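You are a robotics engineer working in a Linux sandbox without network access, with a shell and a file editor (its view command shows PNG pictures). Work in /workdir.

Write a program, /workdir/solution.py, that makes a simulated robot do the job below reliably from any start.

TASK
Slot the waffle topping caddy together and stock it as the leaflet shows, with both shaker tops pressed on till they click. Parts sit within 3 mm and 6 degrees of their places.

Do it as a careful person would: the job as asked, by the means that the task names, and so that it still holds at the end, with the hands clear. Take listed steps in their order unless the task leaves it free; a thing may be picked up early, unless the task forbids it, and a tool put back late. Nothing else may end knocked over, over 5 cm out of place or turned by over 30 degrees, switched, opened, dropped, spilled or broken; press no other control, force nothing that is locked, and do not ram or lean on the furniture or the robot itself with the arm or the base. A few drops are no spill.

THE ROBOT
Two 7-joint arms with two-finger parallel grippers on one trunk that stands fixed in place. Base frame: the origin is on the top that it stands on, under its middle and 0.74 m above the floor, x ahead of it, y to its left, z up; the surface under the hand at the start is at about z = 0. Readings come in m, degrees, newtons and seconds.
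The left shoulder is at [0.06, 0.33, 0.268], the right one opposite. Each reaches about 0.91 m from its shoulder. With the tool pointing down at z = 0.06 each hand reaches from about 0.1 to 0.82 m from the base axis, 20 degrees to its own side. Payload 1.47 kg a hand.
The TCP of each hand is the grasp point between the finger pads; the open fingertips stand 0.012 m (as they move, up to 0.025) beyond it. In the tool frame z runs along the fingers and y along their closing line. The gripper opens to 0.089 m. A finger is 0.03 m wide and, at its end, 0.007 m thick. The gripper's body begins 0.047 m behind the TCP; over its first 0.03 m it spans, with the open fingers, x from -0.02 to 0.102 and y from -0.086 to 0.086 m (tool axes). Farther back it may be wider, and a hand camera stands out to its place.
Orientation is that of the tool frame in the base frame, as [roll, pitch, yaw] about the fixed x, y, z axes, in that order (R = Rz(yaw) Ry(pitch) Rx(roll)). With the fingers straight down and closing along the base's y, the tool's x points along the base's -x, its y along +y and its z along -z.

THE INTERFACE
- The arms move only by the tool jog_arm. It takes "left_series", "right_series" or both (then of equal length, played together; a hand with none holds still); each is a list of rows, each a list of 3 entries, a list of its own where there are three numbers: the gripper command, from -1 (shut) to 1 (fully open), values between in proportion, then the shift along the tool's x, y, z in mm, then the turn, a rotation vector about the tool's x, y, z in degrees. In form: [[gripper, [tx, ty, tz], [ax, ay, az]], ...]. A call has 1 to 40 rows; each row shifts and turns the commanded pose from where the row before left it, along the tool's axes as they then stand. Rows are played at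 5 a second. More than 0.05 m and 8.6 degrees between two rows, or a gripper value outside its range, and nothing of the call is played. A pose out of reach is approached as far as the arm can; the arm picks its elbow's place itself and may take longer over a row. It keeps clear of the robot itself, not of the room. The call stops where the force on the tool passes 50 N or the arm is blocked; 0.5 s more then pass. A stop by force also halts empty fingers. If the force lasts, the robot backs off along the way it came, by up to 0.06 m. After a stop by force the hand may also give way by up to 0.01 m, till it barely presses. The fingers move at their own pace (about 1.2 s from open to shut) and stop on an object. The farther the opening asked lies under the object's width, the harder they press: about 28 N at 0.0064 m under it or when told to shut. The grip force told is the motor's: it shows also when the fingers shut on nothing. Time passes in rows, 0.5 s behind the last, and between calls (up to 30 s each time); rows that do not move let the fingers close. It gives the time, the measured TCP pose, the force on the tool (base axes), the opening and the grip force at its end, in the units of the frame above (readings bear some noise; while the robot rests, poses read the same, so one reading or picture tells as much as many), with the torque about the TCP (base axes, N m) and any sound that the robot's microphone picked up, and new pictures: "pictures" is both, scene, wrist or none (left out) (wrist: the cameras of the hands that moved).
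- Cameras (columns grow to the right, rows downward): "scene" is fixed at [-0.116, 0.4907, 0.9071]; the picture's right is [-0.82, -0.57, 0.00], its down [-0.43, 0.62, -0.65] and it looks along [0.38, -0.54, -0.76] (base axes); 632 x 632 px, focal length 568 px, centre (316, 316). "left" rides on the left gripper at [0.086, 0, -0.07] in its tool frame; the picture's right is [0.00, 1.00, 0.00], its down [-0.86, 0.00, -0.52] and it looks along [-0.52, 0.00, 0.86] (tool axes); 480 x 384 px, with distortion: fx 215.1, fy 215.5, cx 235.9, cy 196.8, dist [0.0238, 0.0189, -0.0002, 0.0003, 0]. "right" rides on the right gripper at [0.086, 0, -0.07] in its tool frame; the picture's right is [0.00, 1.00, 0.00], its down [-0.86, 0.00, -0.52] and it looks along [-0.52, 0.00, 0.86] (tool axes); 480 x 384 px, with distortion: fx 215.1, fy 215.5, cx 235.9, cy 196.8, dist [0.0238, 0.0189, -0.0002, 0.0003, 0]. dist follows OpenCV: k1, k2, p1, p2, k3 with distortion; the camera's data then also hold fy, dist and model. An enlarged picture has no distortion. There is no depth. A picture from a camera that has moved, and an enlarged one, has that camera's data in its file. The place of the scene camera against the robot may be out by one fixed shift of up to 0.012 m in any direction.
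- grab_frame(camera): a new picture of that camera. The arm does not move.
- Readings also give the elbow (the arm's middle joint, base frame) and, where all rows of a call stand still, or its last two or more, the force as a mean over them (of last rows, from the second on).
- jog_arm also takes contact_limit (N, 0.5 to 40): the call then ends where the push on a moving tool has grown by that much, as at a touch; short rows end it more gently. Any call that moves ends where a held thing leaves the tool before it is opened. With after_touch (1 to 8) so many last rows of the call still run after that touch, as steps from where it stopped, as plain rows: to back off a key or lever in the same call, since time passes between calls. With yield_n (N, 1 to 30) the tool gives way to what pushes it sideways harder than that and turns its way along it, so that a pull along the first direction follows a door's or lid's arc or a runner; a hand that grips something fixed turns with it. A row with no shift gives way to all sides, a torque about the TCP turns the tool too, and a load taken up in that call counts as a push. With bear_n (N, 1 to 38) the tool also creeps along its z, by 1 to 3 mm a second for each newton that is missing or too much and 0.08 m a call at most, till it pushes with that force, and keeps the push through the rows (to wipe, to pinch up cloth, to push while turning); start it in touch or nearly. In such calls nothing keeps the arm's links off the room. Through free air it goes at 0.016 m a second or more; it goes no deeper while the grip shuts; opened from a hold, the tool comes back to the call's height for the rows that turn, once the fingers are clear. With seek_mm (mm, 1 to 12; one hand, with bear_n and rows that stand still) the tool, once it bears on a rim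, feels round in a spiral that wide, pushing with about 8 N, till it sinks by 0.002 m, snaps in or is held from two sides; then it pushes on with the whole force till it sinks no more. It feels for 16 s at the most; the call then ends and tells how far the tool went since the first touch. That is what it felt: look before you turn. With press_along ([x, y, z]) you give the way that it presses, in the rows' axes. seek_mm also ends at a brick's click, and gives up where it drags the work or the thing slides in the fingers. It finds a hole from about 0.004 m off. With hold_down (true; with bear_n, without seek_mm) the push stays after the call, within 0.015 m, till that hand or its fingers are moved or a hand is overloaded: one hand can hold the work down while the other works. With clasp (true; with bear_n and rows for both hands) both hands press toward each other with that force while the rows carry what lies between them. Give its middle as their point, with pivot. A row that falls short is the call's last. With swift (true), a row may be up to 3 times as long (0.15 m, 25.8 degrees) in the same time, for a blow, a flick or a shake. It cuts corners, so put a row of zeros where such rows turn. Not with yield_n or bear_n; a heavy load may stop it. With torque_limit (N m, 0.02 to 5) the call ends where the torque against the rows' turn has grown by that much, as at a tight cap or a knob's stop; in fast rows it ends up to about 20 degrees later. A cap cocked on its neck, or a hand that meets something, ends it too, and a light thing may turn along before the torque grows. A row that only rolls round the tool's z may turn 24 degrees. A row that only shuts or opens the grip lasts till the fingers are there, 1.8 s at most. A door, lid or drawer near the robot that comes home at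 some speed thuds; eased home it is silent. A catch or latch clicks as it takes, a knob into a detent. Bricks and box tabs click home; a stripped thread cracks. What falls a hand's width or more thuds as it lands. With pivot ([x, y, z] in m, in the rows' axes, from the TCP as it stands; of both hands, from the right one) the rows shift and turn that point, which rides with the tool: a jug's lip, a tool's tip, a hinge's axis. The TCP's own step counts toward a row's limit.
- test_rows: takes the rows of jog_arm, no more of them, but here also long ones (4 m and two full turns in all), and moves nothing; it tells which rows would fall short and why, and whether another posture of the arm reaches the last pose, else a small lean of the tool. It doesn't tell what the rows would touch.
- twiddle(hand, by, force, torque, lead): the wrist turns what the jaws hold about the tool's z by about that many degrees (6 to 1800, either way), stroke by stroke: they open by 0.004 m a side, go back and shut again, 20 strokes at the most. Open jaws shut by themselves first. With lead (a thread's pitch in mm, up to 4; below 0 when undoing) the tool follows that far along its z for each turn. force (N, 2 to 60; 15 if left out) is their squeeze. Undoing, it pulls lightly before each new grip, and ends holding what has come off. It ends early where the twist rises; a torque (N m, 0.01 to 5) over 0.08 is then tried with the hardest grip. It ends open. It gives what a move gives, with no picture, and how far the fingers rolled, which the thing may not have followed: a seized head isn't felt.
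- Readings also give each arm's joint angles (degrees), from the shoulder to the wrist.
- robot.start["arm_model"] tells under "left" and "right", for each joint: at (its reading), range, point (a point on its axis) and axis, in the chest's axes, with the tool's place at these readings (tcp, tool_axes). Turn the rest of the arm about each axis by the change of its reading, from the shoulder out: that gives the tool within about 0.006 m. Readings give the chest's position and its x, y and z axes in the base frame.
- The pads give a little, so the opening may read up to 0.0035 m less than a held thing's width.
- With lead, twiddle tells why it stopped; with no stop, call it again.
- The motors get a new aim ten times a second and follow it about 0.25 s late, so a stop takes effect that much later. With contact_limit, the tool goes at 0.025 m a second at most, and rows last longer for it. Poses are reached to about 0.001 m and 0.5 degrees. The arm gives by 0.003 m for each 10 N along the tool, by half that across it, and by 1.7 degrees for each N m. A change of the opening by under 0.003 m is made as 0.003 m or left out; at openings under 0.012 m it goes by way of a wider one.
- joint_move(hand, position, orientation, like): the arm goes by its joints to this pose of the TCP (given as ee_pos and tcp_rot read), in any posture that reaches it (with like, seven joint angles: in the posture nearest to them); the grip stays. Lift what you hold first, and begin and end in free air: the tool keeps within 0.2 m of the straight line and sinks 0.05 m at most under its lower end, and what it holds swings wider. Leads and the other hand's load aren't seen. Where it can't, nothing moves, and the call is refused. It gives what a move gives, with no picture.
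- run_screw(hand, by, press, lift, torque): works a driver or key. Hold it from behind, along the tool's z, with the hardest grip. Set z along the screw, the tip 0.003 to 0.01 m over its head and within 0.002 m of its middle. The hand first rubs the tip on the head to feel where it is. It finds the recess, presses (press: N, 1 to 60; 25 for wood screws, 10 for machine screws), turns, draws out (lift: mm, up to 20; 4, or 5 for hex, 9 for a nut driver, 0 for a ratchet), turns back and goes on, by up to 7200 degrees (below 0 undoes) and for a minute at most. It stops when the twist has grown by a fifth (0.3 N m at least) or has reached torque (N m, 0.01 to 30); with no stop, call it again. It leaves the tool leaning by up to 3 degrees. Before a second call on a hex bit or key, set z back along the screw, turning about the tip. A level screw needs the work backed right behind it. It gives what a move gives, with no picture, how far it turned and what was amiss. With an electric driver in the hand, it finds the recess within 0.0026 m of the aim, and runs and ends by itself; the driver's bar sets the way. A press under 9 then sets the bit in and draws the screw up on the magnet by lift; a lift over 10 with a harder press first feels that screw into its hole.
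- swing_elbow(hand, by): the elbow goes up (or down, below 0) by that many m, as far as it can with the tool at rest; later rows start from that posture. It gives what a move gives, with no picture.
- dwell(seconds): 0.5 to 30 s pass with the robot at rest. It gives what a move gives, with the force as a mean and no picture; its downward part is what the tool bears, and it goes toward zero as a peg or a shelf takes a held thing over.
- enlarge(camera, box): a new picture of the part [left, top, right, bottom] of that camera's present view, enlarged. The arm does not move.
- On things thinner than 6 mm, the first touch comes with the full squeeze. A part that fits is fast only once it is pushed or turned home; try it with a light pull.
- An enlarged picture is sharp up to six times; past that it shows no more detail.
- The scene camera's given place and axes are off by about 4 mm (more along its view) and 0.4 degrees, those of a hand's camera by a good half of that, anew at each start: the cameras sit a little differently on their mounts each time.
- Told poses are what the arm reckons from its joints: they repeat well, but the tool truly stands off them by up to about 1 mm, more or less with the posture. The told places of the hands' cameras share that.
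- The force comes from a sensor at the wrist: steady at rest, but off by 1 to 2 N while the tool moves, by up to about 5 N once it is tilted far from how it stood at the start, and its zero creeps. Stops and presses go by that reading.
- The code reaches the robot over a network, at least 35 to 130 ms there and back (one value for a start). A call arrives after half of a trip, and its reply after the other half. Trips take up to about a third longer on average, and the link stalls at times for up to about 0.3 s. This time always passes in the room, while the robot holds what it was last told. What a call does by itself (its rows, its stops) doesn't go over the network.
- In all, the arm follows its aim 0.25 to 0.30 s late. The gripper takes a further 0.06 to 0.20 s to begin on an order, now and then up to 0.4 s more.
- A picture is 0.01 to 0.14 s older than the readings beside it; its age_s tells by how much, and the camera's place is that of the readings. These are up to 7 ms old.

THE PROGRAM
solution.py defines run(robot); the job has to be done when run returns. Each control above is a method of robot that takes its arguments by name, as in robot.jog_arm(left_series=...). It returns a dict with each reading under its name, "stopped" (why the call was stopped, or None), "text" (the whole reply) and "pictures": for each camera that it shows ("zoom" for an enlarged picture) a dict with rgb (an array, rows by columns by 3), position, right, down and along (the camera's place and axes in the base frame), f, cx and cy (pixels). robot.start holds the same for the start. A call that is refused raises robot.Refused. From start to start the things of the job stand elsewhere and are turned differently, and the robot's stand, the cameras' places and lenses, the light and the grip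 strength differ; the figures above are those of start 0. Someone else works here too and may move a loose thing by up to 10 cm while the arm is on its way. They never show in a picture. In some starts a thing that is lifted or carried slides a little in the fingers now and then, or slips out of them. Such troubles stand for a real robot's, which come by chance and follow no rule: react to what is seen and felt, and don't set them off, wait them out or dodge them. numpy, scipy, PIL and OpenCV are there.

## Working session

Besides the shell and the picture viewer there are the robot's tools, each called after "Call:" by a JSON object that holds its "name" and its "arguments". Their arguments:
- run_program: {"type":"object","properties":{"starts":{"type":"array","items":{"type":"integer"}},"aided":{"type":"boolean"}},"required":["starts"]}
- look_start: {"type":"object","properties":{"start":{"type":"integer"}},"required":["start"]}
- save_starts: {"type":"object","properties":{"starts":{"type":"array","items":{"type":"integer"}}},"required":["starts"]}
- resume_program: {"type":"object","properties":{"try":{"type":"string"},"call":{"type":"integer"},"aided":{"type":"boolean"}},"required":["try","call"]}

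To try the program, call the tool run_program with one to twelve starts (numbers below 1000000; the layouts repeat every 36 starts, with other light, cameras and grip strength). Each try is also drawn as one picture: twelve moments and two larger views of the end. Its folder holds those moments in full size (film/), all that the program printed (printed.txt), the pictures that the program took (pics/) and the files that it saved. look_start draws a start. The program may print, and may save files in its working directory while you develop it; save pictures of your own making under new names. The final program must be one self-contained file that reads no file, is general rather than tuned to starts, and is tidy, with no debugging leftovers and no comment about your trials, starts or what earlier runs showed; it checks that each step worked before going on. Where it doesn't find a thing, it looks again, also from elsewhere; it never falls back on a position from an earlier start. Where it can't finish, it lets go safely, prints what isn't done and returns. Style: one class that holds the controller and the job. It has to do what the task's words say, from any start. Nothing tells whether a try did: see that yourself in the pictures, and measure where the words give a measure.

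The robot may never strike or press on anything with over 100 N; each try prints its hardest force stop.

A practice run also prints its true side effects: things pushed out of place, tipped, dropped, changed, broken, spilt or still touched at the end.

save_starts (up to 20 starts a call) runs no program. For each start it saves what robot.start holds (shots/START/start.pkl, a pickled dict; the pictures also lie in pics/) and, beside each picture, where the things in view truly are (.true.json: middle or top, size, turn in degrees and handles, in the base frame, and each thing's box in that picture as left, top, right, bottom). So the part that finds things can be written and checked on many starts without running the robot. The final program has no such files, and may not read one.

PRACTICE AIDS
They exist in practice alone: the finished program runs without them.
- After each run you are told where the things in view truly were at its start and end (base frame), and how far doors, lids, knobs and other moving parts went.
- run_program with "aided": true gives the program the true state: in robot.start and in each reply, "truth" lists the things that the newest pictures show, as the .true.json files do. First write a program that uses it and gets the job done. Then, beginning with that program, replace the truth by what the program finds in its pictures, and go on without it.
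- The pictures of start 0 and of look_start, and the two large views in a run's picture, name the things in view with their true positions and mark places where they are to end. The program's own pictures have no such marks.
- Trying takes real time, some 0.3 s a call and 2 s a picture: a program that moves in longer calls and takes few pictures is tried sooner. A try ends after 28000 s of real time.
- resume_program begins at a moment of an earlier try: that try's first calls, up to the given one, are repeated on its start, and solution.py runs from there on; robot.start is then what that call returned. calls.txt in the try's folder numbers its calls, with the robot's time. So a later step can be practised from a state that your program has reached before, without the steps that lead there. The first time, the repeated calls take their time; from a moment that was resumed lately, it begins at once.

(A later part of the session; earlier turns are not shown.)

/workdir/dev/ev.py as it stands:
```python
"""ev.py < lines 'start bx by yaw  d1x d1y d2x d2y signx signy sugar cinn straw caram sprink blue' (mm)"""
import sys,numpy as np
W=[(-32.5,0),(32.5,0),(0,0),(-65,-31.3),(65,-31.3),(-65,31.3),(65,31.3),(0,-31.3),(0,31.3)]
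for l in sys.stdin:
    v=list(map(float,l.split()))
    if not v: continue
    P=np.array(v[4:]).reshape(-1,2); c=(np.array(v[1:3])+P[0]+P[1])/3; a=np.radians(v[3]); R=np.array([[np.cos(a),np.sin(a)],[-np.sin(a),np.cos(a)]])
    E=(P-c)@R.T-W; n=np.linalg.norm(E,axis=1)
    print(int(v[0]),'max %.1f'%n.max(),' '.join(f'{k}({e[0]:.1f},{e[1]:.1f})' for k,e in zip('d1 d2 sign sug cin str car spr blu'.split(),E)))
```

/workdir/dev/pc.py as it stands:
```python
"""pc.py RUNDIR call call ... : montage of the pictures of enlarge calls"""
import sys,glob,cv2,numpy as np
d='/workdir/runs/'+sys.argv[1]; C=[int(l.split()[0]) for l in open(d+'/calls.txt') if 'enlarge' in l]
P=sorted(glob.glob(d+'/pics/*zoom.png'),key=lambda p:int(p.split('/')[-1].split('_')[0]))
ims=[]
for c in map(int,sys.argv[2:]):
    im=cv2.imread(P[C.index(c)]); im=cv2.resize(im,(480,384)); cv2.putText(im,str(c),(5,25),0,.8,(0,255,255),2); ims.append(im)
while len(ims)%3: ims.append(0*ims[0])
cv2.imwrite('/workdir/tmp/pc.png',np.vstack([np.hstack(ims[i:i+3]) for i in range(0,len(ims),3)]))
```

```bash
cd /workdir; sed -n 1200,1475p solution.py
```

```text
        reliefs = np.dstack([self.relief(spots, self.prisms((thing.name, *without)), 4, 3).reshape(shape) for without in ((), unlike)])
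        votes = weights = 0
        for view in views:
            ground = np.zeros((*view.rgb.shape[:2], 2))
            for height in heights:
                met = cv2.warpPerspective(reliefs, self.homography(view, height, area), view.rgb.shape[1::-1], flags=cv2.INTER_NEAREST) > height
                ground[met] = height
            vote = 2 * self.likeness(view.hand, view.rgb, colour) - 1
            vote = np.where((ground[..., 1] > 0) & (ground[..., 1] >= ground[..., 0]), np.minimum(vote, 0.3), vote)
            image = np.dstack([vote, self.trust(view), ground[..., 0]])
            vote, trust, hiding = np.moveaxis([self.flatten(view, image, height, area) for height in heights], -1, 0)
            trust = trust * (hiding <= heights[:, None, None])
            votes, weights = votes + vote * trust, weights + trust
        return np.where(self.table_room(spots).reshape(shape) > 0, (votes - 0.1) / (weights + 0.2), -1)

    def probes(self, kind, count):
        """Points in and round a thing, in its own frame, which of them lie inside it, and which of those in a white band."""
        corners = self.edges(kind)[:, 0]
        points = np.random.default_rng(0).uniform(corners.min(0) - 12, corners.max(0) + 12, (count, 3)) * (1, kind in ROUND, 1)
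        inside = self.within(kind, points)
        return points, inside, inside & np.any([(low < points[:, 2]) & (points[:, 2] < high) for low, high in WHITE_BANDS.get(kind, [])], 0)

    def fallen_candidates(self, views, thing, area):
        """The likeliest poses for a thing that may lie any way up: its inside shows its colours and its surroundings don't."""
        chance, middle = np.random.default_rng(0), np.array([0, 0, height_of(thing.kind) / 2])
        points, inside, white = self.probes(thing.kind, 500)
        weight = np.where(inside, 1 / inside.sum(), -0.5 / (~inside).sum())
        volume = np.array([self.colour_volume(views, thing, colour, area).T for colour in (thing.colour, "white")])
        volume = np.pad(volume, [(0, 0)] + [(1, 1)] * 3, constant_values=-1)
        origin = np.r_[area[0], 0] - MAP_STEP

        def rating(places, spins):
            placed = places[:, None] + (points - middle) @ spins.transpose(0, 2, 1)
            cells = np.clip(np.rint((placed - origin) / MAP_STEP).astype(int), (0, 0, 1), np.array(volume.shape[1:]) - 1)
            sunk = np.maximum(-placed[:, inside, 2].min(1), 0)
            return volume[(white.astype(int), *np.moveaxis(cells, -1, 0))] @ weight - sunk / 40

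        odds = np.exp(8 * volume[0].ravel())
        places = origin + MAP_STEP * np.transpose(np.unravel_index(chance.choice(odds.size, 6000, p=odds / odds.sum()), volume[0].shape))
        spins = Rotation.from_quat(chance.normal(size=(len(places), 4))).as_matrix()
        scores = rating(places, spins)
        for size, count in zip(np.geomspace(12, 0.8, 150), np.geomspace(1500, 60, 150).astype(int)):
            places, spins, scores = (array[np.argsort(-scores)[:count]] for array in (places, spins, scores))
            moves = chance.normal(0, size, (2, count, 3)) * chance.random((2, count, 1))
            trial = places + moves[0], spins @ Rotation.from_rotvec(moves[1] / 35).as_matrix()
            rated = rating(*trial)
            better = rated > scores
            places[better], spins[better], scores[better] = trial[0][better], trial[1][better], rated[better]
        found = []
        for index in np.argsort(-scores):
            pose = frame(*places[index]) @ turn(*rotation_vector(spins[index])) @ frame(*-middle)
            if all(norm(pose[:3, 3] - other[:3, 3]) > 12 for other in found):
                found.append(pose)
        return found[:3]

    def colour_fit(self, views, thing):
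        """The share of a thing's skin that shows the colour that it should."""
        points, inside, white = self.probes(thing.kind, 2500)
        agreement = [0]
        for view in views:
            near_side = np.sign(carried(inverse(thing.pose), view.told[:3, 3])[1])
            skin = points[inside] + (0, near_side * (PLATES[thing.kind][0] / 2 if thing.kind in PLATES else 0), 0)
            rgb = self.sample(view.rgb, self.pixels(view, carried(inverse(self.camera(view)) @ thing.pose, skin))[None])[0]
            right = np.abs(self.likeness(view.hand, rgb, thing.colour) - white[inside] * (thing.colour != "white"))
            agreement.extend(right[~self.hidden(view, thing, thing.pose, skin)])
        return np.mean(agreement)

    def upended(self, kind, pose):
        return pose @ frame(z=self.edges(kind)[:, 0, 2].max()) @ turn(0, 180, 0)

    def grounded(self, kind, pose):
        """A thing's pose brought down or up onto the floor under it, if that is near."""
        points = carried(pose, self.edges(kind)[:, 0])
        lowest = frame(*points[points[:, 2].argmin()])
        in_rest = np.all(np.abs((inverse(self.things["rest"].pose) @ pose)[:2, 3]) < 70) and not fallen(pose)
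        drop = lowest[2, 3] - (FLOOR if self.in_caddy(lowest) and kind != "base" else REST_FLOOR * in_rest)
        return shifted(pose, z=-drop * (drop < 6))

    def examine(self, views, thing, guesses):
        """The pose of a thing that fits close views best, starting from guesses, after how well it fits."""
        def refit(spread):
            pose, quality = self.refine(views, trial, spread, frame(*middle_of(thing.kind, trial.pose)))
            trial.pose = pose @ frame(yaw=bearing(-pose[2]) * (thing.kind in ROUND))
            lowest = carried(pose, self.edges(thing.kind)[:, 0])[:, 2].min()
            return quality * (1 + pose[2, 2] / 12) * ramp(lowest, -12, -4)

        trial, fits = posed(thing, None), [(0.0, thing.pose)]
        for trial.pose in guesses if len(views) > 1 else []:
            for spread in ((10, 10, 12, 0, 0, 0), (8,) * 6, (8, 8, 8, 0, 0, 0)):
                refit(spread)
            fits.append((refit((8,) * 6) * self.colour_fit(views, trial), trial.pose))
            trial.pose = levelled(thing.kind, trial.pose)
            fits.append((1.1 * refit((3, 3, 4, 0, 0, 2)) * self.colour_fit(views, trial), trial.pose))
        return max(fits, key=lambda fit: fit[0])

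    def overlook(self, hand, pose, twist=0.0):
        """Takes a hand high up, in front of the robot's mast, to where its camera looks down on a place."""
        azimuth, distance, _ = self.polar(hand, pose)
        azimuth, radius = MIRROR[hand] * min(MIRROR[hand] * azimuth, 80), np.clip(distance, 260, 480)
        lean = -np.clip((distance - radius) / 8, 0, 25)
        return self.fly(hand, self.around_shoulder(hand, azimuth, radius, 370, twist) @ pointing_down(lean))

    def nearest_hand(self, pose):
        loaded = [hand for hand in HANDS if self.load[hand]]
        return min(loaded or HANDS, key=lambda hand: self.polar(hand, pose)[1] + 200 * (hand != self.hand))

    def find(self, thing, poses, aside=0.0):
        """Looks, from above or from aside, whether a thing is at one of some poses."""
        last_seen = thing.pose
        for pose in poses:
            self.note(thing, pose)
            self.use(self.nearest_hand(pose))
            if self.overlook(self.hand, shifted(pose, y=aside)) and self.locate(self.hand, thing, 14, 5):
                thing.lost = False
                return True
        self.note(thing, last_seen)
        return False

    def views_round(self, place, reach):
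        """Views from all round of what lies within some reach of a place."""
        self.use(self.nearest_hand(frame(*place)))
        over = frame(*place, self.polar(self.hand, frame(*place))[0])
        corners = place + box_points((-reach, reach), (-reach, reach), (0, 0), 999)
        return [self.look(self.hand, corners) for x, y in VIEWPOINTS if self.overlook(self.hand, over @ frame(x, y))]

    def trace(self, thing, guesses):
        """Examines the places of some guesses one after the other, and yields what examine tells of each."""
        while guesses:
            places = np.array([middle_of(thing.kind, pose) for pose in guesses])
            near = norm(places - places[0], axis=1) < 40
            views = self.views_round(places[0], max(height_of(thing.kind) / 2, PRISMS[thing.kind][0][2], 24) + 18)
            yield self.examine(views, thing, list(compress(guesses, near)))
            guesses = list(compress(guesses, ~near))

    def survey(self, swing=0.0):
        """Views of the whole table, from places swung round the shoulders by some angle; one camera stands in for a glaring one."""
        def sweep(hand, places):
            self.use(hand)
            return [self.look(hand) for azimuth, radius, lean in places
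                    if self.fly(hand, self.around_shoulder(hand, azimuth + swing, radius, 420) @ pointing_down(lean))]

        views = {hand: sweep(hand, SURVEY[hand]) for hand in [hand for hand in HANDS if self.load[hand]] or HANDS}
        for hand in views.keys() - self.table_colour.keys():
            self.learn_table_colour(hand, views[hand])
        for hand, other in (HANDS, HANDS[::-1]):
            if hand in views and self.glares(other):
                return views[hand] + sweep(hand, np.multiply(SURVEY_ACROSS, (MIRROR[hand], 1, 1)))
        return sum(views.values(), [])

    def search(self, thing):
        """Looks for a thing that has moved or fallen, round the place where it was last seen and then over the whole table."""
        x, y = thing.pose[:2, 3]
        anchor, seats = self.seats(thing)
        likely = [self.grounded(thing.kind, thing.pose)]
        if thing is not anchor and apart(thing.pose, anchor.pose @ seats[0]) < 60:
            likely.append(anchor.pose @ seats[0])
        fits = [(0.0, thing.pose)]
        for area in (((x - 240, y - 240), (x + 240, y + 240)),) * 2 + (WORK_AREA,):
            self.wait(3)
            views = self.survey() if area is WORK_AREA else self.views_round((x, y, 0), 200)
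            guesses = [self.grounded(thing.kind, pose) for pose in self.candidates(views, thing, area)] if views else []
            if thing.kind in ("base", "top", "capped") and self.find(thing, guesses + [pose for pose in likely if not fallen(pose)]):
                return
            if thing.kind in ("base", "top"):
                guesses = [self.upended("top", pose) for pose in guesses[:2] if thing.kind == "top"]
            elif views:
                lying = self.fallen_candidates(views, thing, area)
                guesses = lying + [self.upended(thing.kind, pose) for pose in lying] + guesses[:2] + likely
            for fit in self.trace(thing, guesses):
                fits.append(fit)
                if fit[0] > SURE_FIT:
                    break
            if fits[-1][0] > SURE_FIT:
                break
        score, pose = max(fits, key=lambda fit: fit[0])
        if score < FAIR_FIT:
            raise RuntimeError(f"the {thing.name} can't be found")
        thing.pose, thing.lost = self.grounded(thing.kind, pose), False

    def recover(self, thing):
        """Finds a lost thing and the things round it, which it may have pushed; those in the caddy are checked later."""
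        last_seen = thing.pose
        self.search(thing)
        for other in self.things.values():
            near = min(apart(other.pose, pose) for pose in (last_seen, thing.pose)) < 90 + sum(PRISMS[t.kind][0][2] for t in (thing, other))
            other.jolted |= near and other.placed
            if near and other is not thing and other.kind in GOOD_FIT and not other.placed and not self.find(other, [other.pose]):
                with suppress(RuntimeError):
                    self.search(other)

    def take_stock(self):
        """Finds all parts, the leaflet and the bare table, and sets the cameras right."""
        wanted = [("base", "base", "brown", 0), ("board", "board", "wood", REST_FLOOR), *((name, "divider", "wood", REST_FLOOR) for name in DIVIDERS),
                  *((name, kind, colour, 0) for name, (kind, colour, _, _) in STOCK.items() if colour != "white"),
                  ("sign", "sign", "green", 0), ("sugar shaker", "shaker", "white", 0), *((name, "top", "table", 0) for name in TOPS)]
        for name, kind, colour, _ in [("leaflet", "leaflet", "cream", 0), *wanted]:
            self.add(name, kind, frame(), colour).lost = True
        views = []
        for side in (0, 1, -1):
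            views += self.survey(11 * side)
            self.find_leaflet(views)
            for name, _, _, foot in wanted:
                if self.things[name].lost:
                    self.find(self.things[name], self.candidates(views, self.things[name], WORK_AREA, foot), 120 * side)
            missing = [name for name, _, _, _ in wanted if self.things[name].lost]
            if not missing:
                break
        else:
            raise RuntimeError("not found: " + ", ".join(missing))
        first, second, board = (self.things[name] for name in (*DIVIDERS, "board"))
        if apart(first.pose, board.pose) < apart(second.pose, board.pose):
            first.pose, second.pose = second.pose, first.pose
        self.add("rest", "rest", at_height(second.pose, 0))
        self.map_table(views)
        for hand in sorted(HANDS, key=lambda hand: hand != self.hand):
            self.calibrate(hand)
        if not self.calibrated:
            raise RuntimeError("no camera gets a good view of the base")

    def find_leaflet(self, views):
        """Finds the leaflet, which leans back and faces the robot, so that the arms can keep clear of it."""
        leaflet, fits = self.things["leaflet"], []
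        for pose in self.candidates(views, leaflet, ((300, -1100), (1000, 500))):
            page = pose @ frame(y=-98) @ turn(-29, 0, 0)
            found, quality = self.refine(views, posed(leaflet, page), (16, 16, 0, 0, 0, 5), pose)
            fits.append((quality, found @ inverse(page) @ pose))
        if fits:
            leaflet.pose, leaflet.lost = max(fits, key=lambda fit: fit[0])[1], False

    def map_table(self, views):
        """Maps how far each place is from where the table ends or carries something that isn't part of the job."""
        table = self.colour_maps(views, "table", [0], WORK_AREA)[0] > 0.4
        beside, _ = self.separation(map_places(table.shape, WORK_AREA)[~table], self.prisms(("leaflet", "post", "left arm", "right arm")))
        table[~table] = beside.min(1) < 60
        self.bare_table = MAP_STEP * cv2.distanceTransform(table.astype(np.uint8), cv2.DIST_L2, 5)

    # ---------------------------------------------------------------- handling

    @staticmethod
    def hover_height(thing):
        """How far over its grip the hand stands to look at a thing."""
        return height_of(thing.kind) - GRIPS[thing.kind][2] + 25

    @staticmethod
    def sight_pose(thing, goal):
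        """Where a part is held while its seat is measured."""
        return shifted(goal @ frame(10 * (thing.name in STOCK)), z={"top": 75, "sign": 40}.get(thing.kind, ENTRY[thing.kind] + 12))

    def crowded_by_board(self, thing):
        """The way from the handle board to a divider that stands so close that the knuckles don't fit between."""
        board = self.things["board"]
        if thing.kind == "divider" and not (board.placed or fallen(board.pose) or fallen(thing.pose)):
            offset = carried(inverse(thing.pose), board.pose[:3, 3])
            if abs(offset[1]) < 75 and abs(offset[0]) < 100:
                return -np.sign(offset[1]) * thing.pose[:3, 1]
        return None

    def approach(self, thing, option):
        """The tool's poses for taking a thing: where it looks, the way near, the way down to the grip and the way out."""
        pick, away = thing.pose @ frame(yaw=option.spin) @ option.grasp, self.crowded_by_board(thing)
        if fallen(thing.pose):
            look = pick @ frame(z=-self.hover_height(thing))
            return SimpleNamespace(look=look, near=[look @ frame(z=15)], down=[pick], out=[look])
        look = shifted(pick, z=self.hover_height(thing))
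        if away is None:
            return SimpleNamespace(look=look, near=[shifted(look, z=-15)], down=[pick], out=[shifted(pick, z=12 + 2 * thing.pose[2, 3])])

        # Next to the handle board the tool comes tilted away from it, so that a knuckle passes the handle's bar.
        def tilted(angle, about):
            return frame(*about) @ turn(*np.cross((0, 0, 1), away) * angle) @ frame(*-about) @ pick

        steep, held = tilted(12, carried(pick, (0, 0, tip_reach(6))) + (0, 0, 8)), tilted(4, thing.pose[:3, 3])
        drawn = held @ frame(z=-20)
        return SimpleNamespace(look=shifted(look, z=70), near=[shifted(steep, *away * side + (0, 0, up)) for side, up in ((12, 80), (12, 22), (0, 21))],
                               down=[shifted(steep, z=5), held], out=[drawn, shifted(drawn, *away * 14 + (0, 0, 12)), shifted(pick, *away * 24 + (0, 0, 45))])
```

Call:
{"name": "run_program", "arguments": {"starts": [171,172,173,174,175,176,177,178,179,180,181,182]}}

```text
start 171: the program ran to its end; ended at 941 s after 644 calls; force stops 0; side effects: none; picture: runs/058_start171/film.png
truly, at the start (base frame, m): cross divider middle [0.294, 0.472, 0.028], turned -92.0 degrees; cross divider middle [0.349, 0.471, 0.028], turned -92.0 degrees; handle board middle [0.404, 0.469, 0.072], turned -92.0 degrees; toppings sign middle [0.453, 0.21, 0.022], turned 7.0 degrees; cinnamon shaker middle [0.395, 0.126, 0.043], turned -170.0 degrees; strawberry sauce bottle middle [0.485, -0.159, 0.065], turned 108.0 degrees; caramel sauce bottle middle [0.355, -0.003, 0.065], turned 46.0 degrees; sprinkles jar middle [0.35, -0.171, 0.044], turned 0.0 degrees; blueberry jar middle [0.456, -0.251, 0.044], turned -124.0 degrees; leaflet middle [0.636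, -0.084, 0.133], turned -85.0 degrees; divider rest middle [0.349, 0.471, 0.011], turned -92.0 degrees; caddy base middle [0.277, 0.163, 0.024], turned -85.0 degrees
truly, at the end (base frame, m): cross divider middle [0.275, 0.196, 0.031], turned -174.0 degrees; cross divider middle [0.281, 0.131, 0.031], turned -174.0 degrees; handle board middle [0.278, 0.164, 0.075], turned 96.0 degrees; toppings sign middle [0.278, 0.164, 0.15], turned -84.0 degrees; sugar shaker middle [0.24, 0.226, 0.051], turned -132.0 degrees; cinnamon shaker middle [0.254, 0.097, 0.051], turned 1.0 degrees; strawberry sauce bottle middle [0.303, 0.231, 0.073], turned -36.0 degrees; caramel sauce bottle middle [0.315, 0.102, 0.073], turned 126.0 degrees; sprinkles jar middle [0.246, 0.161, 0.052], turned -114.0 degrees; blueberry jar middle [0.309, 0.167, 0.052], turned -43.0 degrees; shaker top middle [0.254, 0.097, 0.092], turned -10.0 degrees; shaker top middle [0.24, 0.226, 0.092], turned -22.0 degrees
Trying again, as the left arm fell short.
Trying again, as the strawberry bottle isn't in its place.

start 172: the program ran to its end; ended at 864 s after 597 calls; force stops 0; side effects: none; picture: runs/058_start172/film.png
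truly, at the start (base frame, m): cross divider middle [0.379, 0.35, 0.028], turned -96.0 degrees; cross divider middle [0.434, 0.344, 0.028], turned -96.0 degrees; handle board middle [0.488, 0.339, 0.072], turned -96.0 degrees; toppings sign middle [0.083, 0.169, 0.022], turned 107.0 degrees; sugar shaker middle [0.353, -0.161, 0.043], turned -157.0 degrees; cinnamon shaker middle [0.18, 0.106, 0.043], turned -81.0 degrees; strawberry sauce bottle middle [0.362, -0.319, 0.065], turned 145.0 degrees; caramel sauce bottle middle [0.412, 0.073, 0.065], turned 112.0 degrees; sprinkles jar middle [0.153, -0.204, 0.044], turned -30.0 degrees; blueberry jar middle [0.254, -0.072, 0.044], turned 65.0 degrees; shaker top middle [0.127, -0.066, 0.009], turned 142.0 degrees; shaker top middle [0.473, -0.018, 0.009], turned -71.0 degrees; divider rest middle [0.434, 0.344, 0.011], turned -96.0 degrees; caddy base middle [0.3, 0.134, 0.024], turned -92.0 degrees; leaflet middle [0.623, -0.158, 0.133], turned -92.0 degrees
truly, at the end (base frame, m): cross divider middle [0.303, 0.167, 0.031], turned 178.0 degrees; cross divider middle [0.299, 0.102, 0.031], turned -3.0 degrees; handle board middle [0.301, 0.134, 0.075], turned 88.0 degrees; toppings sign middle [0.302, 0.134, 0.15], turned -93.0 degrees; sugar shaker middle [0.273, 0.202, 0.051], turned -9.0 degrees; cinnamon shaker middle [0.268, 0.071, 0.051], turned -82.0 degrees; caramel sauce bottle middle [0.33, 0.069, 0.073], turned 109.0 degrees; sprinkles jar middle [0.269, 0.135, 0.052], turned -138.0 degrees; blueberry jar middle [0.333, 0.133, 0.052], turned 152.0 degrees; shaker top middle [0.268, 0.071, 0.092], turned -28.0 degrees

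start 173: the program ran to its end; ended at 1047 s after 733 calls; force stops 0; side effects: none; picture: runs/058_start173/film.png
truly, at the start (base frame, m): cross divider middle [0.195, 0.272, 0.028], turned -114.0 degrees; cross divider middle [0.245, 0.25, 0.028], turned -114.0 degrees; handle board middle [0.295, 0.227, 0.072], turned -114.0 degrees; toppings sign middle [0.145, -0.125, 0.022], turned -98.0 degrees; sugar shaker middle [0.395, -0.212, 0.043], turned 83.0 degrees; cinnamon shaker middle [0.212, -0.528, 0.043], turned -164.0 degrees; strawberry sauce bottle middle [0.048, -0.191, 0.065], turned -110.0 degrees; caramel sauce bottle middle [0.372, -0.316, 0.065], turned 32.0 degrees; sprinkles jar middle [0.279, -0.385, 0.044], turned -152.0 degrees; shaker top middle [0.285, -0.295, 0.009], turned 126.0 degrees; shaker top middle [0.443, -0.07, 0.009], turned -135.0 degrees; leaflet middle [0.603, -0.376, 0.133], turned -95.0 degrees; caddy base middle [0.293, -0.069, 0.024], turned -95.0 degrees; divider rest middle [0.245, 0.25, 0.011], turned -114.0 degrees
truly, at the end (base frame, m): cross divider middle [0.296, -0.036, 0.031], turned 175.0 degrees; cross divider middle [0.291, -0.102, 0.031], turned 175.0 degrees; handle board middle [0.293, -0.068, 0.075], turned -95.0 degrees; toppings sign middle [0.294, -0.07, 0.15], turned -95.0 degrees; sugar shaker middle [0.267, -0.002, 0.051], turned -58.0 degrees; cinnamon shaker middle [0.257, -0.132, 0.051], turned 157.0 degrees; strawberry sauce bottle middle [0.33, -0.008, 0.073], turned 111.0 degrees; caramel sauce bottle middle [0.319, -0.136, 0.073], turned -38.0 degrees; sprinkles jar middle [0.262, -0.066, 0.052], turned 38.0 degrees; blueberry jar middle [0.326, -0.072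, 0.052], turned 119.0 degrees; shaker top middle [0.257, -0.132, 0.092], turned 30.0 degrees; shaker top middle [0.267, -0.002, 0.092], turned 85.0 degrees
Trying again, as the cinnamon shaker doesn't go in.

start 174: the program ran to its end; ended at 1043 s after 694 calls; force stops 0; side effects: none; picture: runs/058_start174/film.png
truly, at the start (base frame, m): cross divider middle [0.221, 0.396, 0.028], turned -103.0 degrees; cross divider middle [0.274, 0.383, 0.028], turned -103.0 degrees; handle board middle [0.328, 0.371, 0.072], turned -103.0 degrees; toppings sign middle [0.498, 0.338, 0.022], turned 50.0 degrees; sugar shaker middle [0.081, 0.11, 0.043], turned -178.0 degrees; cinnamon shaker middle [0.445, 0.182, 0.043], turned 86.0 degrees; strawberry sauce bottle middle [0.203, -0.236, 0.065], turned 171.0 degrees; caramel sauce bottle middle [0.339, -0.215, 0.065], turned 115.0 degrees; sprinkles jar middle [0.365, -0.02, 0.044], turned 49.0 degrees; blueberry jar middle [0.23, -0.333, 0.044], turned 152.0 degrees; shaker top middle [0.114, -0.132, 0.009], turned -46.0 degrees; shaker top middle [0.174, 0.011, 0.009], turned -78.0 degrees; divider rest middle [0.274, 0.383, 0.011], turned -103.0 degrees; leaflet middle [0.616, -0.125, 0.133], turned -90.0 degrees; caddy base middle [0.291, 0.142, 0.024], turned -91.0 degrees
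truly, at the end (base frame, m): cross divider middle [0.291, 0.176, 0.031], turned 179.0 degrees; cross divider middle [0.291, 0.11, 0.031], turned 180.0 degrees; handle board middle [0.291, 0.143, 0.075], turned 90.0 degrees; toppings sign middle [0.292, 0.143, 0.15], turned -91.0 degrees; sugar shaker middle [0.261, 0.21, 0.051], turned -74.0 degrees; cinnamon shaker middle [0.26, 0.078, 0.051], turned -124.0 degrees; strawberry sauce bottle middle [0.322, 0.208, 0.073], turned 6.0 degrees; caramel sauce bottle middle [0.322, 0.077, 0.073], turned 174.0 degrees; sprinkles jar middle [0.259, 0.144, 0.052], turned -162.0 degrees; blueberry jar middle [0.323, 0.143, 0.052], turned 92.0 degrees; shaker top middle [0.26, 0.078, 0.092], turned -152.0 degrees; shaker top middle [0.261, 0.21, 0.092], turned -3.0 degrees
Trying again, as the sprinkles jar has moved.
Trying again, as the sprinkles jar has slid in the left hand.

start 175: the program ran to its end; ended at 920 s after 611 calls; force stops 0; side effects: none; picture: runs/058_start175/film.png
truly, at the start (base frame, m): cross divider middle [0.211, 0.291, 0.028], turned -89.0 degrees; cross divider middle [0.266, 0.292, 0.028], turned -89.0 degrees; handle board middle [0.321, 0.294, 0.072], turned -89.0 degrees; toppings sign middle [0.066, 0.162, 0.022], turned -126.0 degrees; sugar shaker middle [0.271, -0.131, 0.043], turned -19.0 degrees; cinnamon shaker middle [0.235, -0.249, 0.043], turned -82.0 degrees; strawberry sauce bottle middle [0.392, -0.357, 0.065], turned 58.0 degrees; caramel sauce bottle middle [0.357, -0.161, 0.065], turned -103.0 degrees; sprinkles jar middle [0.386, -0.237, 0.044], turned 115.0 degrees; blueberry jar middle [0.422, 0.156, 0.044], turned 119.0 degrees; shaker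 top middle [0.097, 0.062, 0.009], turned -90.0 degrees; shaker top middle [0.101, -0.225, 0.009], turned 8.0 degrees; divider rest middle [0.266, 0.292, 0.011], turned -89.0 degrees; leaflet middle [0.609, -0.238, 0.133], turned -87.0 degrees; caddy base middle [0.264, 0.049, 0.024], turned -87.0 degrees; scrap tray middle [0.347, 0.618, 0.015], turned -87.0 degrees
truly, at the end (base frame, m): cross divider middle [0.263, 0.082, 0.031], turned -177.0 degrees; cross divider middle [0.266, 0.017, 0.031], turned -177.0 degrees; handle board middle [0.265, 0.049, 0.075], turned -87.0 degrees; toppings sign middle [0.265, 0.049, 0.15], turned 92.0 degrees; sugar shaker middle [0.229, 0.114, 0.051], turned -136.0 degrees; cinnamon shaker middle [0.237, -0.018, 0.051], turned 116.0 degrees; strawberry sauce bottle middle [0.292, 0.116, 0.073], turned 136.0 degrees; caramel sauce bottle middle [0.299, -0.015, 0.073], turned -55.0 degrees; sprinkles jar middle [0.233, 0.048, 0.052], turned -108.0 degrees; blueberry jar middle [0.296, 0.05, 0.052], turned 151.0 degrees; shaker top middle [0.229, 0.114, 0.092], turned -12.0 degrees; shaker top middle [0.237, -0.018, 0.092], turned 173.0 degrees

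start 176: the program ran to its end; ended at 988 s after 639 calls; force stops 0; side effects: none; picture: runs/058_start176/film.png
truly, at the start (base frame, m): cross divider middle [0.231, 0.248, 0.028], turned -57.0 degrees; cross divider middle [0.277, 0.278, 0.028], turned -57.0 degrees; handle board middle [0.323, 0.308, 0.072], turned -57.0 degrees; toppings sign middle [0.479, 0.259, 0.022], turned 129.0 degrees; sugar shaker middle [0.37, -0.501, 0.043], turned 19.0 degrees; cinnamon shaker middle [0.212, -0.261, 0.043], turned 36.0 degrees; strawberry sauce bottle middle [0.395, -0.257, 0.065], turned -108.0 degrees; caramel sauce bottle middle [0.5, 0.008, 0.065], turned -83.0 degrees; sprinkles jar middle [0.242, -0.475, 0.044], turned -120.0 degrees; blueberry jar middle [0.173, -0.126, 0.044], turned -134.0 degrees; shaker top middle [0.414, 0.01, 0.009], turned -72.0 degrees; shaker top middle [0.505, -0.438, 0.009], turned -44.0 degrees; caddy base middle [0.292, -0.043, 0.024], turned -84.0 degrees; leaflet middle [0.652, -0.288, 0.133], turned -84.0 degrees; divider rest middle [0.277, 0.278, 0.011], turned -57.0 degrees
truly, at the end (base frame, m): cross divider middle [0.291, -0.009, 0.031], turned 6.0 degrees; cross divider middle [0.297, -0.074, 0.031], turned -174.0 degrees; handle board middle [0.294, -0.043, 0.075], turned -84.0 degrees; toppings sign middle [0.294, -0.043, 0.15], turned 96.0 degrees; sugar shaker middle [0.256, 0.02, 0.051], turned -126.0 degrees; cinnamon shaker middle [0.27, -0.109, 0.051], turned -124.0 degrees; strawberry sauce bottle middle [0.318, 0.027, 0.073], turned -118.0 degrees; caramel sauce bottle middle [0.332, -0.103, 0.073], turned -153.0 degrees; sprinkles jar middle [0.262, -0.044, 0.052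], turned 125.0 degrees; blueberry jar middle [0.325, -0.039, 0.052], turned 55.0 degrees; shaker top middle [0.256, 0.02, 0.092], turned 141.0 degrees; shaker top middle [0.27, -0.109, 0.092], turned -159.0 degrees
Trying again, as the right hand missed the sugar shaker.

start 177: the program ran to its end; ended at 924 s after 632 calls; force stops 0; side effects: none; picture: runs/058_start177/film.png
truly, at the start (base frame, m): cross divider middle [0.213, 0.214, 0.028], turned -56.0 degrees; cross divider middle [0.259, 0.245, 0.028], turned -56.0 degrees; handle board middle [0.304, 0.276, 0.072], turned -56.0 degrees; toppings sign middle [0.174, -0.041, 0.022], turned -47.0 degrees; sugar shaker middle [0.443, 0.062, 0.043], turned -75.0 degrees; cinnamon shaker middle [0.27, -0.193, 0.043], turned -99.0 degrees; strawberry sauce bottle middle [0.461, -0.34, 0.065], turned -19.0 degrees; caramel sauce bottle middle [0.416, -0.098, 0.065], turned 42.0 degrees; sprinkles jar middle [0.473, -0.436, 0.044], turned 82.0 degrees; blueberry jar middle [0.434, -0.204, 0.044], turned 166.0 degrees; shaker top middle [0.36, -0.277, 0.009], turned 111.0 degrees; shaker top middle [0.241, -0.389, 0.009], turned 75.0 degrees; leaflet middle [0.653, -0.237, 0.133], turned -83.0 degrees; caddy base middle [0.288, 0.001, 0.024], turned -83.0 degrees; divider rest middle [0.259, 0.245, 0.011], turned -56.0 degrees
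truly, at the end (base frame, m): cross divider middle [0.285, 0.033, 0.031], turned 7.0 degrees; cross divider middle [0.292, -0.032, 0.031], turned 7.0 degrees; handle board middle [0.289, 0.001, 0.075], turned -83.0 degrees; toppings sign middle [0.289, 0.002, 0.15], turned 97.0 degrees; sugar shaker middle [0.25, 0.062, 0.051], turned 66.0 degrees; cinnamon shaker middle [0.266, -0.066, 0.051], turned 162.0 degrees; strawberry sauce bottle middle [0.311, 0.07, 0.073], turned 48.0 degrees; caramel sauce bottle middle [0.327, -0.06, 0.073], turned 64.0 degrees; sprinkles jar middle [0.257, -0.002, 0.052], turned -49.0 degrees; blueberry jar middle [0.32, 0.005, 0.052], turned -161.0 degrees; shaker top middle [0.266, -0.066, 0.092], turned -77.0 degrees; shaker top middle [0.25, 0.062, 0.092], turned -18.0 degrees
Trying again, as the first shaker top slipped out of the right hand.

start 178: the program ran to its end; ended at 867 s after 575 calls; force stops 0; side effects: none; picture: runs/058_start178/film.png
truly, at the start (base frame, m): cross divider middle [0.184, -0.143, 0.028], turned -119.0 degrees; cross divider middle [0.232, -0.169, 0.028], turned -119.0 degrees; handle board middle [0.28, -0.195, 0.072], turned -119.0 degrees; toppings sign middle [0.167, -0.457, 0.022], turned -27.0 degrees; sugar shaker middle [0.391, -0.591, 0.043], turned 44.0 degrees; cinnamon shaker middle [0.504, -0.348, 0.043], turned -159.0 degrees; strawberry sauce bottle middle [0.477, -0.428, 0.065], turned -70.0 degrees; caramel sauce bottle middle [0.189, -0.551, 0.065], turned -114.0 degrees; sprinkles jar middle [0.441, -0.846, 0.044], turned 93.0 degrees; blueberry jar middle [0.411, -0.674, 0.044], turned 48.0 degrees; shaker top middle [0.192, -0.38, 0.009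], turned -10.0 degrees; shaker top middle [0.269, -0.687, 0.009], turned -128.0 degrees; scrap tray middle [0.38, 0.158, 0.015], turned -86.0 degrees; divider rest middle [0.232, -0.169, 0.011], turned -119.0 degrees
truly, at the end (base frame, m): cross divider middle [0.309, -0.381, 0.031], turned -176.0 degrees; cross divider middle [0.314, -0.446, 0.031], turned -176.0 degrees; handle board middle [0.311, -0.414, 0.075], turned 94.0 degrees; toppings sign middle [0.311, -0.414, 0.15], turned 95.0 degrees; sugar shaker middle [0.275, -0.351, 0.051], turned -88.0 degrees; cinnamon shaker middle [0.285, -0.481, 0.051], turned 22.0 degrees; strawberry sauce bottle middle [0.338, -0.346, 0.073], turned -126.0 degrees; caramel sauce bottle middle [0.348, -0.476, 0.073], turned 11.0 degrees; sprinkles jar middle [0.28, -0.416, 0.052], turned -31.0 degrees; blueberry jar middle [0.343, -0.41, 0.052], turned 127.0 degrees; shaker top middle [0.285, -0.481, 0.092], turned -140.0 degrees; shaker top middle [0.275, -0.351, 0.092], turned 84.0 degrees
Trying again, as the right hand missed the sprinkles jar.

start 179: the program ran to its end; ended at 867 s after 591 calls; force stops 0; side effects: none; picture: runs/058_start179/film.png
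truly, at the start (base frame, m): cross divider middle [0.295, 0.256, 0.028], turned -61.0 degrees; cross divider middle [0.344, 0.282, 0.028], turned -61.0 degrees; handle board middle [0.392, 0.309, 0.072], turned -61.0 degrees; toppings sign middle [0.159, 0.059, 0.022], turned 126.0 degrees; sugar shaker middle [0.403, 0.088, 0.043], turned 166.0 degrees; cinnamon shaker middle [0.166, -0.025, 0.043], turned 11.0 degrees; strawberry sauce bottle middle [0.273, -0.271, 0.065], turned 63.0 degrees; caramel sauce bottle middle [0.296, -0.142, 0.065], turned -64.0 degrees; sprinkles jar middle [0.414, -0.323, 0.044], turned 169.0 degrees; blueberry jar middle [0.051, -0.212, 0.044], turned 171.0 degrees; shaker top middle [0.39, -0.167, 0.009], turned -9.0 degrees; shaker top middle [0.105, -0.127, 0.009], turned 47.0 degrees; leaflet middle [0.589, -0.256, 0.133], turned -96.0 degrees; caddy base middle [0.285, 0.043, 0.024], turned -95.0 degrees; divider rest middle [0.344, 0.282, 0.011], turned -61.0 degrees
truly, at the end (base frame, m): cross divider middle [0.289, 0.075, 0.031], turned -5.0 degrees; cross divider middle [0.283, 0.01, 0.031], turned -5.0 degrees; handle board middle [0.285, 0.043, 0.075], turned -95.0 degrees; toppings sign middle [0.286, 0.044, 0.15], turned 85.0 degrees; sugar shaker middle [0.261, 0.111, 0.051], turned -18.0 degrees; cinnamon shaker middle [0.248, -0.018, 0.051], turned -144.0 degrees; strawberry sauce bottle middle [0.322, 0.104, 0.073], turned 133.0 degrees; caramel sauce bottle middle [0.311, -0.025, 0.073], turned 22.0 degrees; sprinkles jar middle [0.253, 0.047, 0.052], turned -76.0 degrees; blueberry jar middle [0.318, 0.04, 0.052], turned 30.0 degrees; shaker top middle [0.248, -0.018, 0.092], turned -104.0 degrees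; shaker top middle [0.261, 0.111, 0.092], turned -92.0 degrees

start 180: the program ran to its end; ended at 994 s after 676 calls; force stops 0; side effects: none; picture: runs/058_start180/film.png
truly, at the start (base frame, m): cross divider middle [0.408, 0.213, 0.028], turned -67.0 degrees; cross divider middle [0.459, 0.235, 0.028], turned -67.0 degrees; handle board middle [0.509, 0.256, 0.072], turned -67.0 degrees; toppings sign middle [0.221, 0.202, 0.022], turned 80.0 degrees; sugar shaker middle [0.411, -0.317, 0.043], turned -29.0 degrees; cinnamon shaker middle [0.344, -0.169, 0.043], turned 159.0 degrees; strawberry sauce bottle middle [0.142, -0.195, 0.065], turned 1.0 degrees; caramel sauce bottle middle [0.3, -0.275, 0.065], turned -114.0 degrees; sprinkles jar middle [0.201, -0.283, 0.044], turned -165.0 degrees; blueberry jar middle [0.161, -0.016, 0.044], turned -93.0 degrees; shaker top middle [0.409, 0.058, 0.009], turned -13.0 degrees; shaker top middle [0.432, -0.14, 0.009], turned 33.0 degrees; divider rest middle [0.459, 0.235, 0.011], turned -67.0 degrees; leaflet middle [0.6, -0.309, 0.133], turned -94.0 degrees; caddy base middle [0.289, 0.014, 0.024], turned -93.0 degrees; scrap tray middle [0.433, 0.571, 0.015], turned -93.0 degrees
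truly, at the end (base frame, m): cross divider middle [0.292, 0.047, 0.031], turned -4.0 degrees; cross divider middle [0.289, -0.018, 0.031], turned -4.0 degrees; handle board middle [0.291, 0.015, 0.075], turned 87.0 degrees; toppings sign middle [0.291, 0.014, 0.15], turned 86.0 degrees; sugar shaker middle [0.264, 0.082, 0.051], turned 149.0 degrees; cinnamon shaker middle [0.255, -0.047, 0.051], turned 32.0 degrees; strawberry sauce bottle middle [0.326, 0.077, 0.073], turned -17.0 degrees; caramel sauce bottle middle [0.317, -0.052, 0.073], turned -147.0 degrees; sprinkles jar middle [0.26, 0.016, 0.052], turned -15.0 degrees; blueberry jar middle [0.322, 0.012, 0.052], turned -127.0 degrees; shaker top middle [0.255, -0.047, 0.092], turned 134.0 degrees; shaker top middle [0.264, 0.082, 0.092], turned 135.0 degrees
Trying again, as the board sits askew in the left hand.
Trying again, as the sugar shaker has moved.

start 181: the program ran to its end; ended at 822 s after 574 calls; force stops 0; side effects: none; picture: runs/058_start181/film.png
truly, at the start (base frame, m): cross divider middle [0.201, -0.024, 0.028], turned -87.0 degrees; handle board middle [0.256, -0.021, 0.072], turned -87.0 degrees; toppings sign middle [0.447, -0.266, 0.022], turned 27.0 degrees; sugar shaker middle [0.53, -0.72, 0.043], turned -23.0 degrees; cinnamon shaker middle [0.39, -0.465, 0.043], turned -96.0 degrees; strawberry sauce bottle middle [0.286, -0.694, 0.065], turned -106.0 degrees; caramel sauce bottle middle [0.415, -0.54, 0.065], turned 41.0 degrees; sprinkles jar middle [0.318, -0.787, 0.044], turned 149.0 degrees; blueberry jar middle [0.492, -0.611, 0.044], turned -77.0 degrees; shaker top middle [0.081, -0.539, 0.009], turned -113.0 degrees; shaker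 top middle [0.065, -0.426, 0.009], turned 146.0 degrees; divider rest middle [0.201, -0.024, 0.011], turned -87.0 degrees; caddy base middle [0.316, -0.316, 0.024], turned -84.0 degrees; scrap tray middle [0.367, 0.258, 0.015], turned -84.0 degrees
truly, at the end (base frame, m): cross divider middle [0.313, -0.283, 0.031], turned -174.0 degrees; cross divider middle [0.32, -0.348, 0.031], turned -174.0 degrees; handle board middle [0.316, -0.316, 0.075], turned 96.0 degrees; toppings sign middle [0.316, -0.316, 0.15], turned -84.0 degrees; sugar shaker middle [0.279, -0.255, 0.051], turned -31.0 degrees; cinnamon shaker middle [0.292, -0.384, 0.051], turned 150.0 degrees; strawberry sauce bottle middle [0.341, -0.248, 0.073], turned -40.0 degrees; caramel sauce bottle middle [0.355, -0.377, 0.073], turned 123.0 degrees; sprinkles jar middle [0.285, -0.319, 0.052], turned 36.0 degrees; blueberry jar middle [0.348, -0.313, 0.052], turned -25.0 degrees; shaker top middle [0.279, -0.255, 0.092], turned -107.0 degrees; shaker top middle [0.292, -0.384, 0.092], turned 107.0 degrees

start 182: the program ran to its end; ended at 938 s after 636 calls; force stops 0; side effects: none; picture: runs/058_start182/film.png
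truly, at the start (base frame, m): cross divider middle [0.258, 0.465, 0.028], turned -73.0 degrees; cross divider middle [0.311, 0.481, 0.028], turned -73.0 degrees; handle board middle [0.364, 0.497, 0.072], turned -73.0 degrees; toppings sign middle [0.508, 0.396, 0.022], turned -130.0 degrees; sugar shaker middle [0.086, -0.063, 0.043], turned 97.0 degrees; cinnamon shaker middle [0.484, 0.256, 0.043], turned 34.0 degrees; strawberry sauce bottle middle [0.169, -0.012, 0.065], turned -107.0 degrees; caramel sauce bottle middle [0.087, -0.22, 0.065], turned -145.0 degrees; sprinkles jar middle [0.322, -0.002, 0.044], turned -141.0 degrees; blueberry jar middle [0.384, -0.206, 0.044], turned -90.0 degrees; shaker top middle [0.385, 0.135, 0.009], turned -131.0 degrees; shaker top middle [0.336, -0.094, 0.009], turned 31.0 degrees; leaflet middle [0.578, -0.101, 0.133], turned -94.0 degrees; caddy base middle [0.266, 0.203, 0.024], turned -94.0 degrees; divider rest middle [0.311, 0.481, 0.011], turned -73.0 degrees; scrap tray middle [0.419, 0.758, 0.015], turned -94.0 degrees
truly, at the end (base frame, m): cross divider middle [0.269, 0.235, 0.031], turned 175.0 degrees; cross divider middle [0.264, 0.17, 0.031], turned 175.0 degrees; handle board middle [0.266, 0.202, 0.075], turned 86.0 degrees; toppings sign middle [0.266, 0.202, 0.15], turned 85.0 degrees; sugar shaker middle [0.241, 0.27, 0.051], turned -13.0 degrees; cinnamon shaker middle [0.23, 0.141, 0.051], turned -134.0 degrees; strawberry sauce bottle middle [0.303, 0.265, 0.073], turned -127.0 degrees; caramel sauce bottle middle [0.291, 0.136, 0.073], turned 164.0 degrees; sprinkles jar middle [0.235, 0.206, 0.052], turned -10.0 degrees; blueberry jar middle [0.299, 0.2, 0.052], turned -34.0 degrees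; shaker top middle [0.241, 0.27, 0.092], turned 13.0 degrees; shaker top middle [0.23, 0.141, 0.092], turned 162.0 degrees
```

```bash
cd /workdir; python dev/ev.py <<'E'
171 278 164 -84.4 275 196 281 131 278 164 240 226 254 97 303 231 315 102 246 161 309 167
172 301 134 -92.4 303 167 299 102 302 134 273 202 268 71 nan nan 330 69 269 135 333 133
173 293 -68 -95 296 -36 291 -102 294 -70 267 -2 257 -132 330 -8 319 -136 262 -66 326 -72
174 291 143 -90.5 291 176 291 110 292 143 261 210 260 78 322 208 322 77 259 144 323 143
175 265 49 -87.2 263 82 266 17 265 49 229 114 237 -18 292 116 299 -15 233 48 296 50
176 294 -43 -84 291 -9 297 -74 294 -43 256 20 270 -109 318 27 332 -103 262 -44 325 -39
177 289 1 -83 285 33 292 -32 289 2 250 62 266 -66 311 70 327 -60 257 -2 320 5
178 311 -414 -85.8 309 -381 314 -446 311 -414 275 -351 285 -481 338 -346 348 -476 280 -416 343 -410
179 285 43 -95 289 75 283 10 286 44 261 111 248 -18 322 104 311 -25 253 47 318 40
180 291 15 -93.6 292 47 289 -18 291 14 264 82 255 -47 326 77 317 -52 260 16 322 12
181 316 -316 -84 313 -283 320 -348 316 -316 279 -255 292 -384 341 -248 355 -377 285 -319 348 -313
182 266 202 -94.6 269 235 264 170 266 202 241 270 230 141 303 265 291 136 235 206 299 200
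E
grep enlarge runs/058_start172/calls.txt | tail -24 | awk '{print $1}' | tr '\n' ' '; python dev/pc.py 058_start172 $(grep enlarge runs/058_start172/calls.txt | tail -12 | awk '{print $1}')
```

```text
171 max 1.3 d1(0.0,0.2) d2(0.3,-0.2) sign(-0.3,0.0) sug(-0.7,-0.4) cin(-1.0,0.9) str(0.4,0.2) car(-0.0,-0.5) spr(-0.5,-0.8) blu(-0.3,-0.1)
172 max nan d1(-0.2,0.6) d2(-0.1,-0.6) sign(0.3,1.0) sug(-1.4,0.5) cin(-0.3,1.0) str(nan,nan) car(-0.9,0.4) spr(0.7,-0.7) blu(-0.0,0.7)
173 max 1.6 d1(-0.3,-0.2) d2(0.9,0.6) sign(1.3,0.8) sug(0.9,-0.7) cin(1.3,0.6) str(1.4,-0.1) car(-0.2,0.1) spr(0.1,-0.1) blu(0.5,1.5)
174 max 1.9 d1(-0.5,-0.3) d2(0.5,0.3) sign(-0.0,1.0) sug(-1.7,0.7) cin(0.3,0.9) str(-0.3,-0.9) car(0.7,0.3) spr(-0.7,-0.7) blu(-0.3,0.7)
175 max 1.8 d1(-0.2,-0.1) d2(-0.1,-0.2) sign(0.3,0.3) sug(-1.3,-1.2) cin(0.9,0.4) str(-0.3,-0.7) car(0.9,-0.2) spr(-0.2,-0.4) blu(0.9,0.0)
176 max 1.5 d1(-0.6,0.5) d2(-0.4,-0.4) sign(1.0,-0.1) sug(-0.6,-0.0) cin(-0.9,0.4) str(-1.1,-0.2) car(-0.4,0.1) spr(-1.4,-0.7) blu(0.3,-0.2)
177 max 1.7 d1(-0.0,0.3) d2(0.3,-0.7) sign(-1.3,0.5) sug(-0.6,0.4) cin(-1.6,0.7) str(-1.1,-0.7) car(-0.1,-0.6) spr(-1.2,-0.5) blu(-0.5,0.3)
178 max 1.4 d1(-0.2,0.1) d2(-0.1,0.3) sign(0.3,-0.4) sug(-0.2,-0.3) cin(0.2,0.1) str(-0.5,0.3) car(-0.1,0.7) spr(0.0,-0.1) blu(-1.3,0.6)
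179 max 2.2 d1(-0.0,0.5) d2(0.3,0.2) sign(-1.4,0.2) sug(-0.9,0.8) cin(-1.3,-0.9) str(0.7,-0.5) car(0.2,-0.2) spr(-1.5,-1.6) blu(-0.2,1.1)
180 max 1.3 d1(0.1,-0.7) d2(0.2,0.4) sign(0.6,0.4) sug(-0.5,0.5) cin(-1.2,-0.4) str(0.6,0.0) car(-0.1,-0.8) spr(0.6,0.6) blu(0.7,0.1)
181 max 0.9 d1(-0.3,0.1) d2(0.0,0.3) sign(0.3,-0.4) sug(0.8,0.5) cin(0.4,-0.0) str(0.3,0.3) car(0.0,0.7) spr(0.0,-0.2) blu(0.7,0.5)
182 max 1.6 d1(-0.3,0.0) d2(-0.1,0.3) sign(0.4,-0.3) sug(-0.4,0.6) cin(-1.0,0.0) str(-0.4,0.2) car(-0.9,-1.4) spr(-1.1,-0.2) blu(-0.3,1.4)
505 506 517 518 525 527 533 537 539 541 542 543 551 552 562 563 570 572 580 582 583 584 592 593 
```

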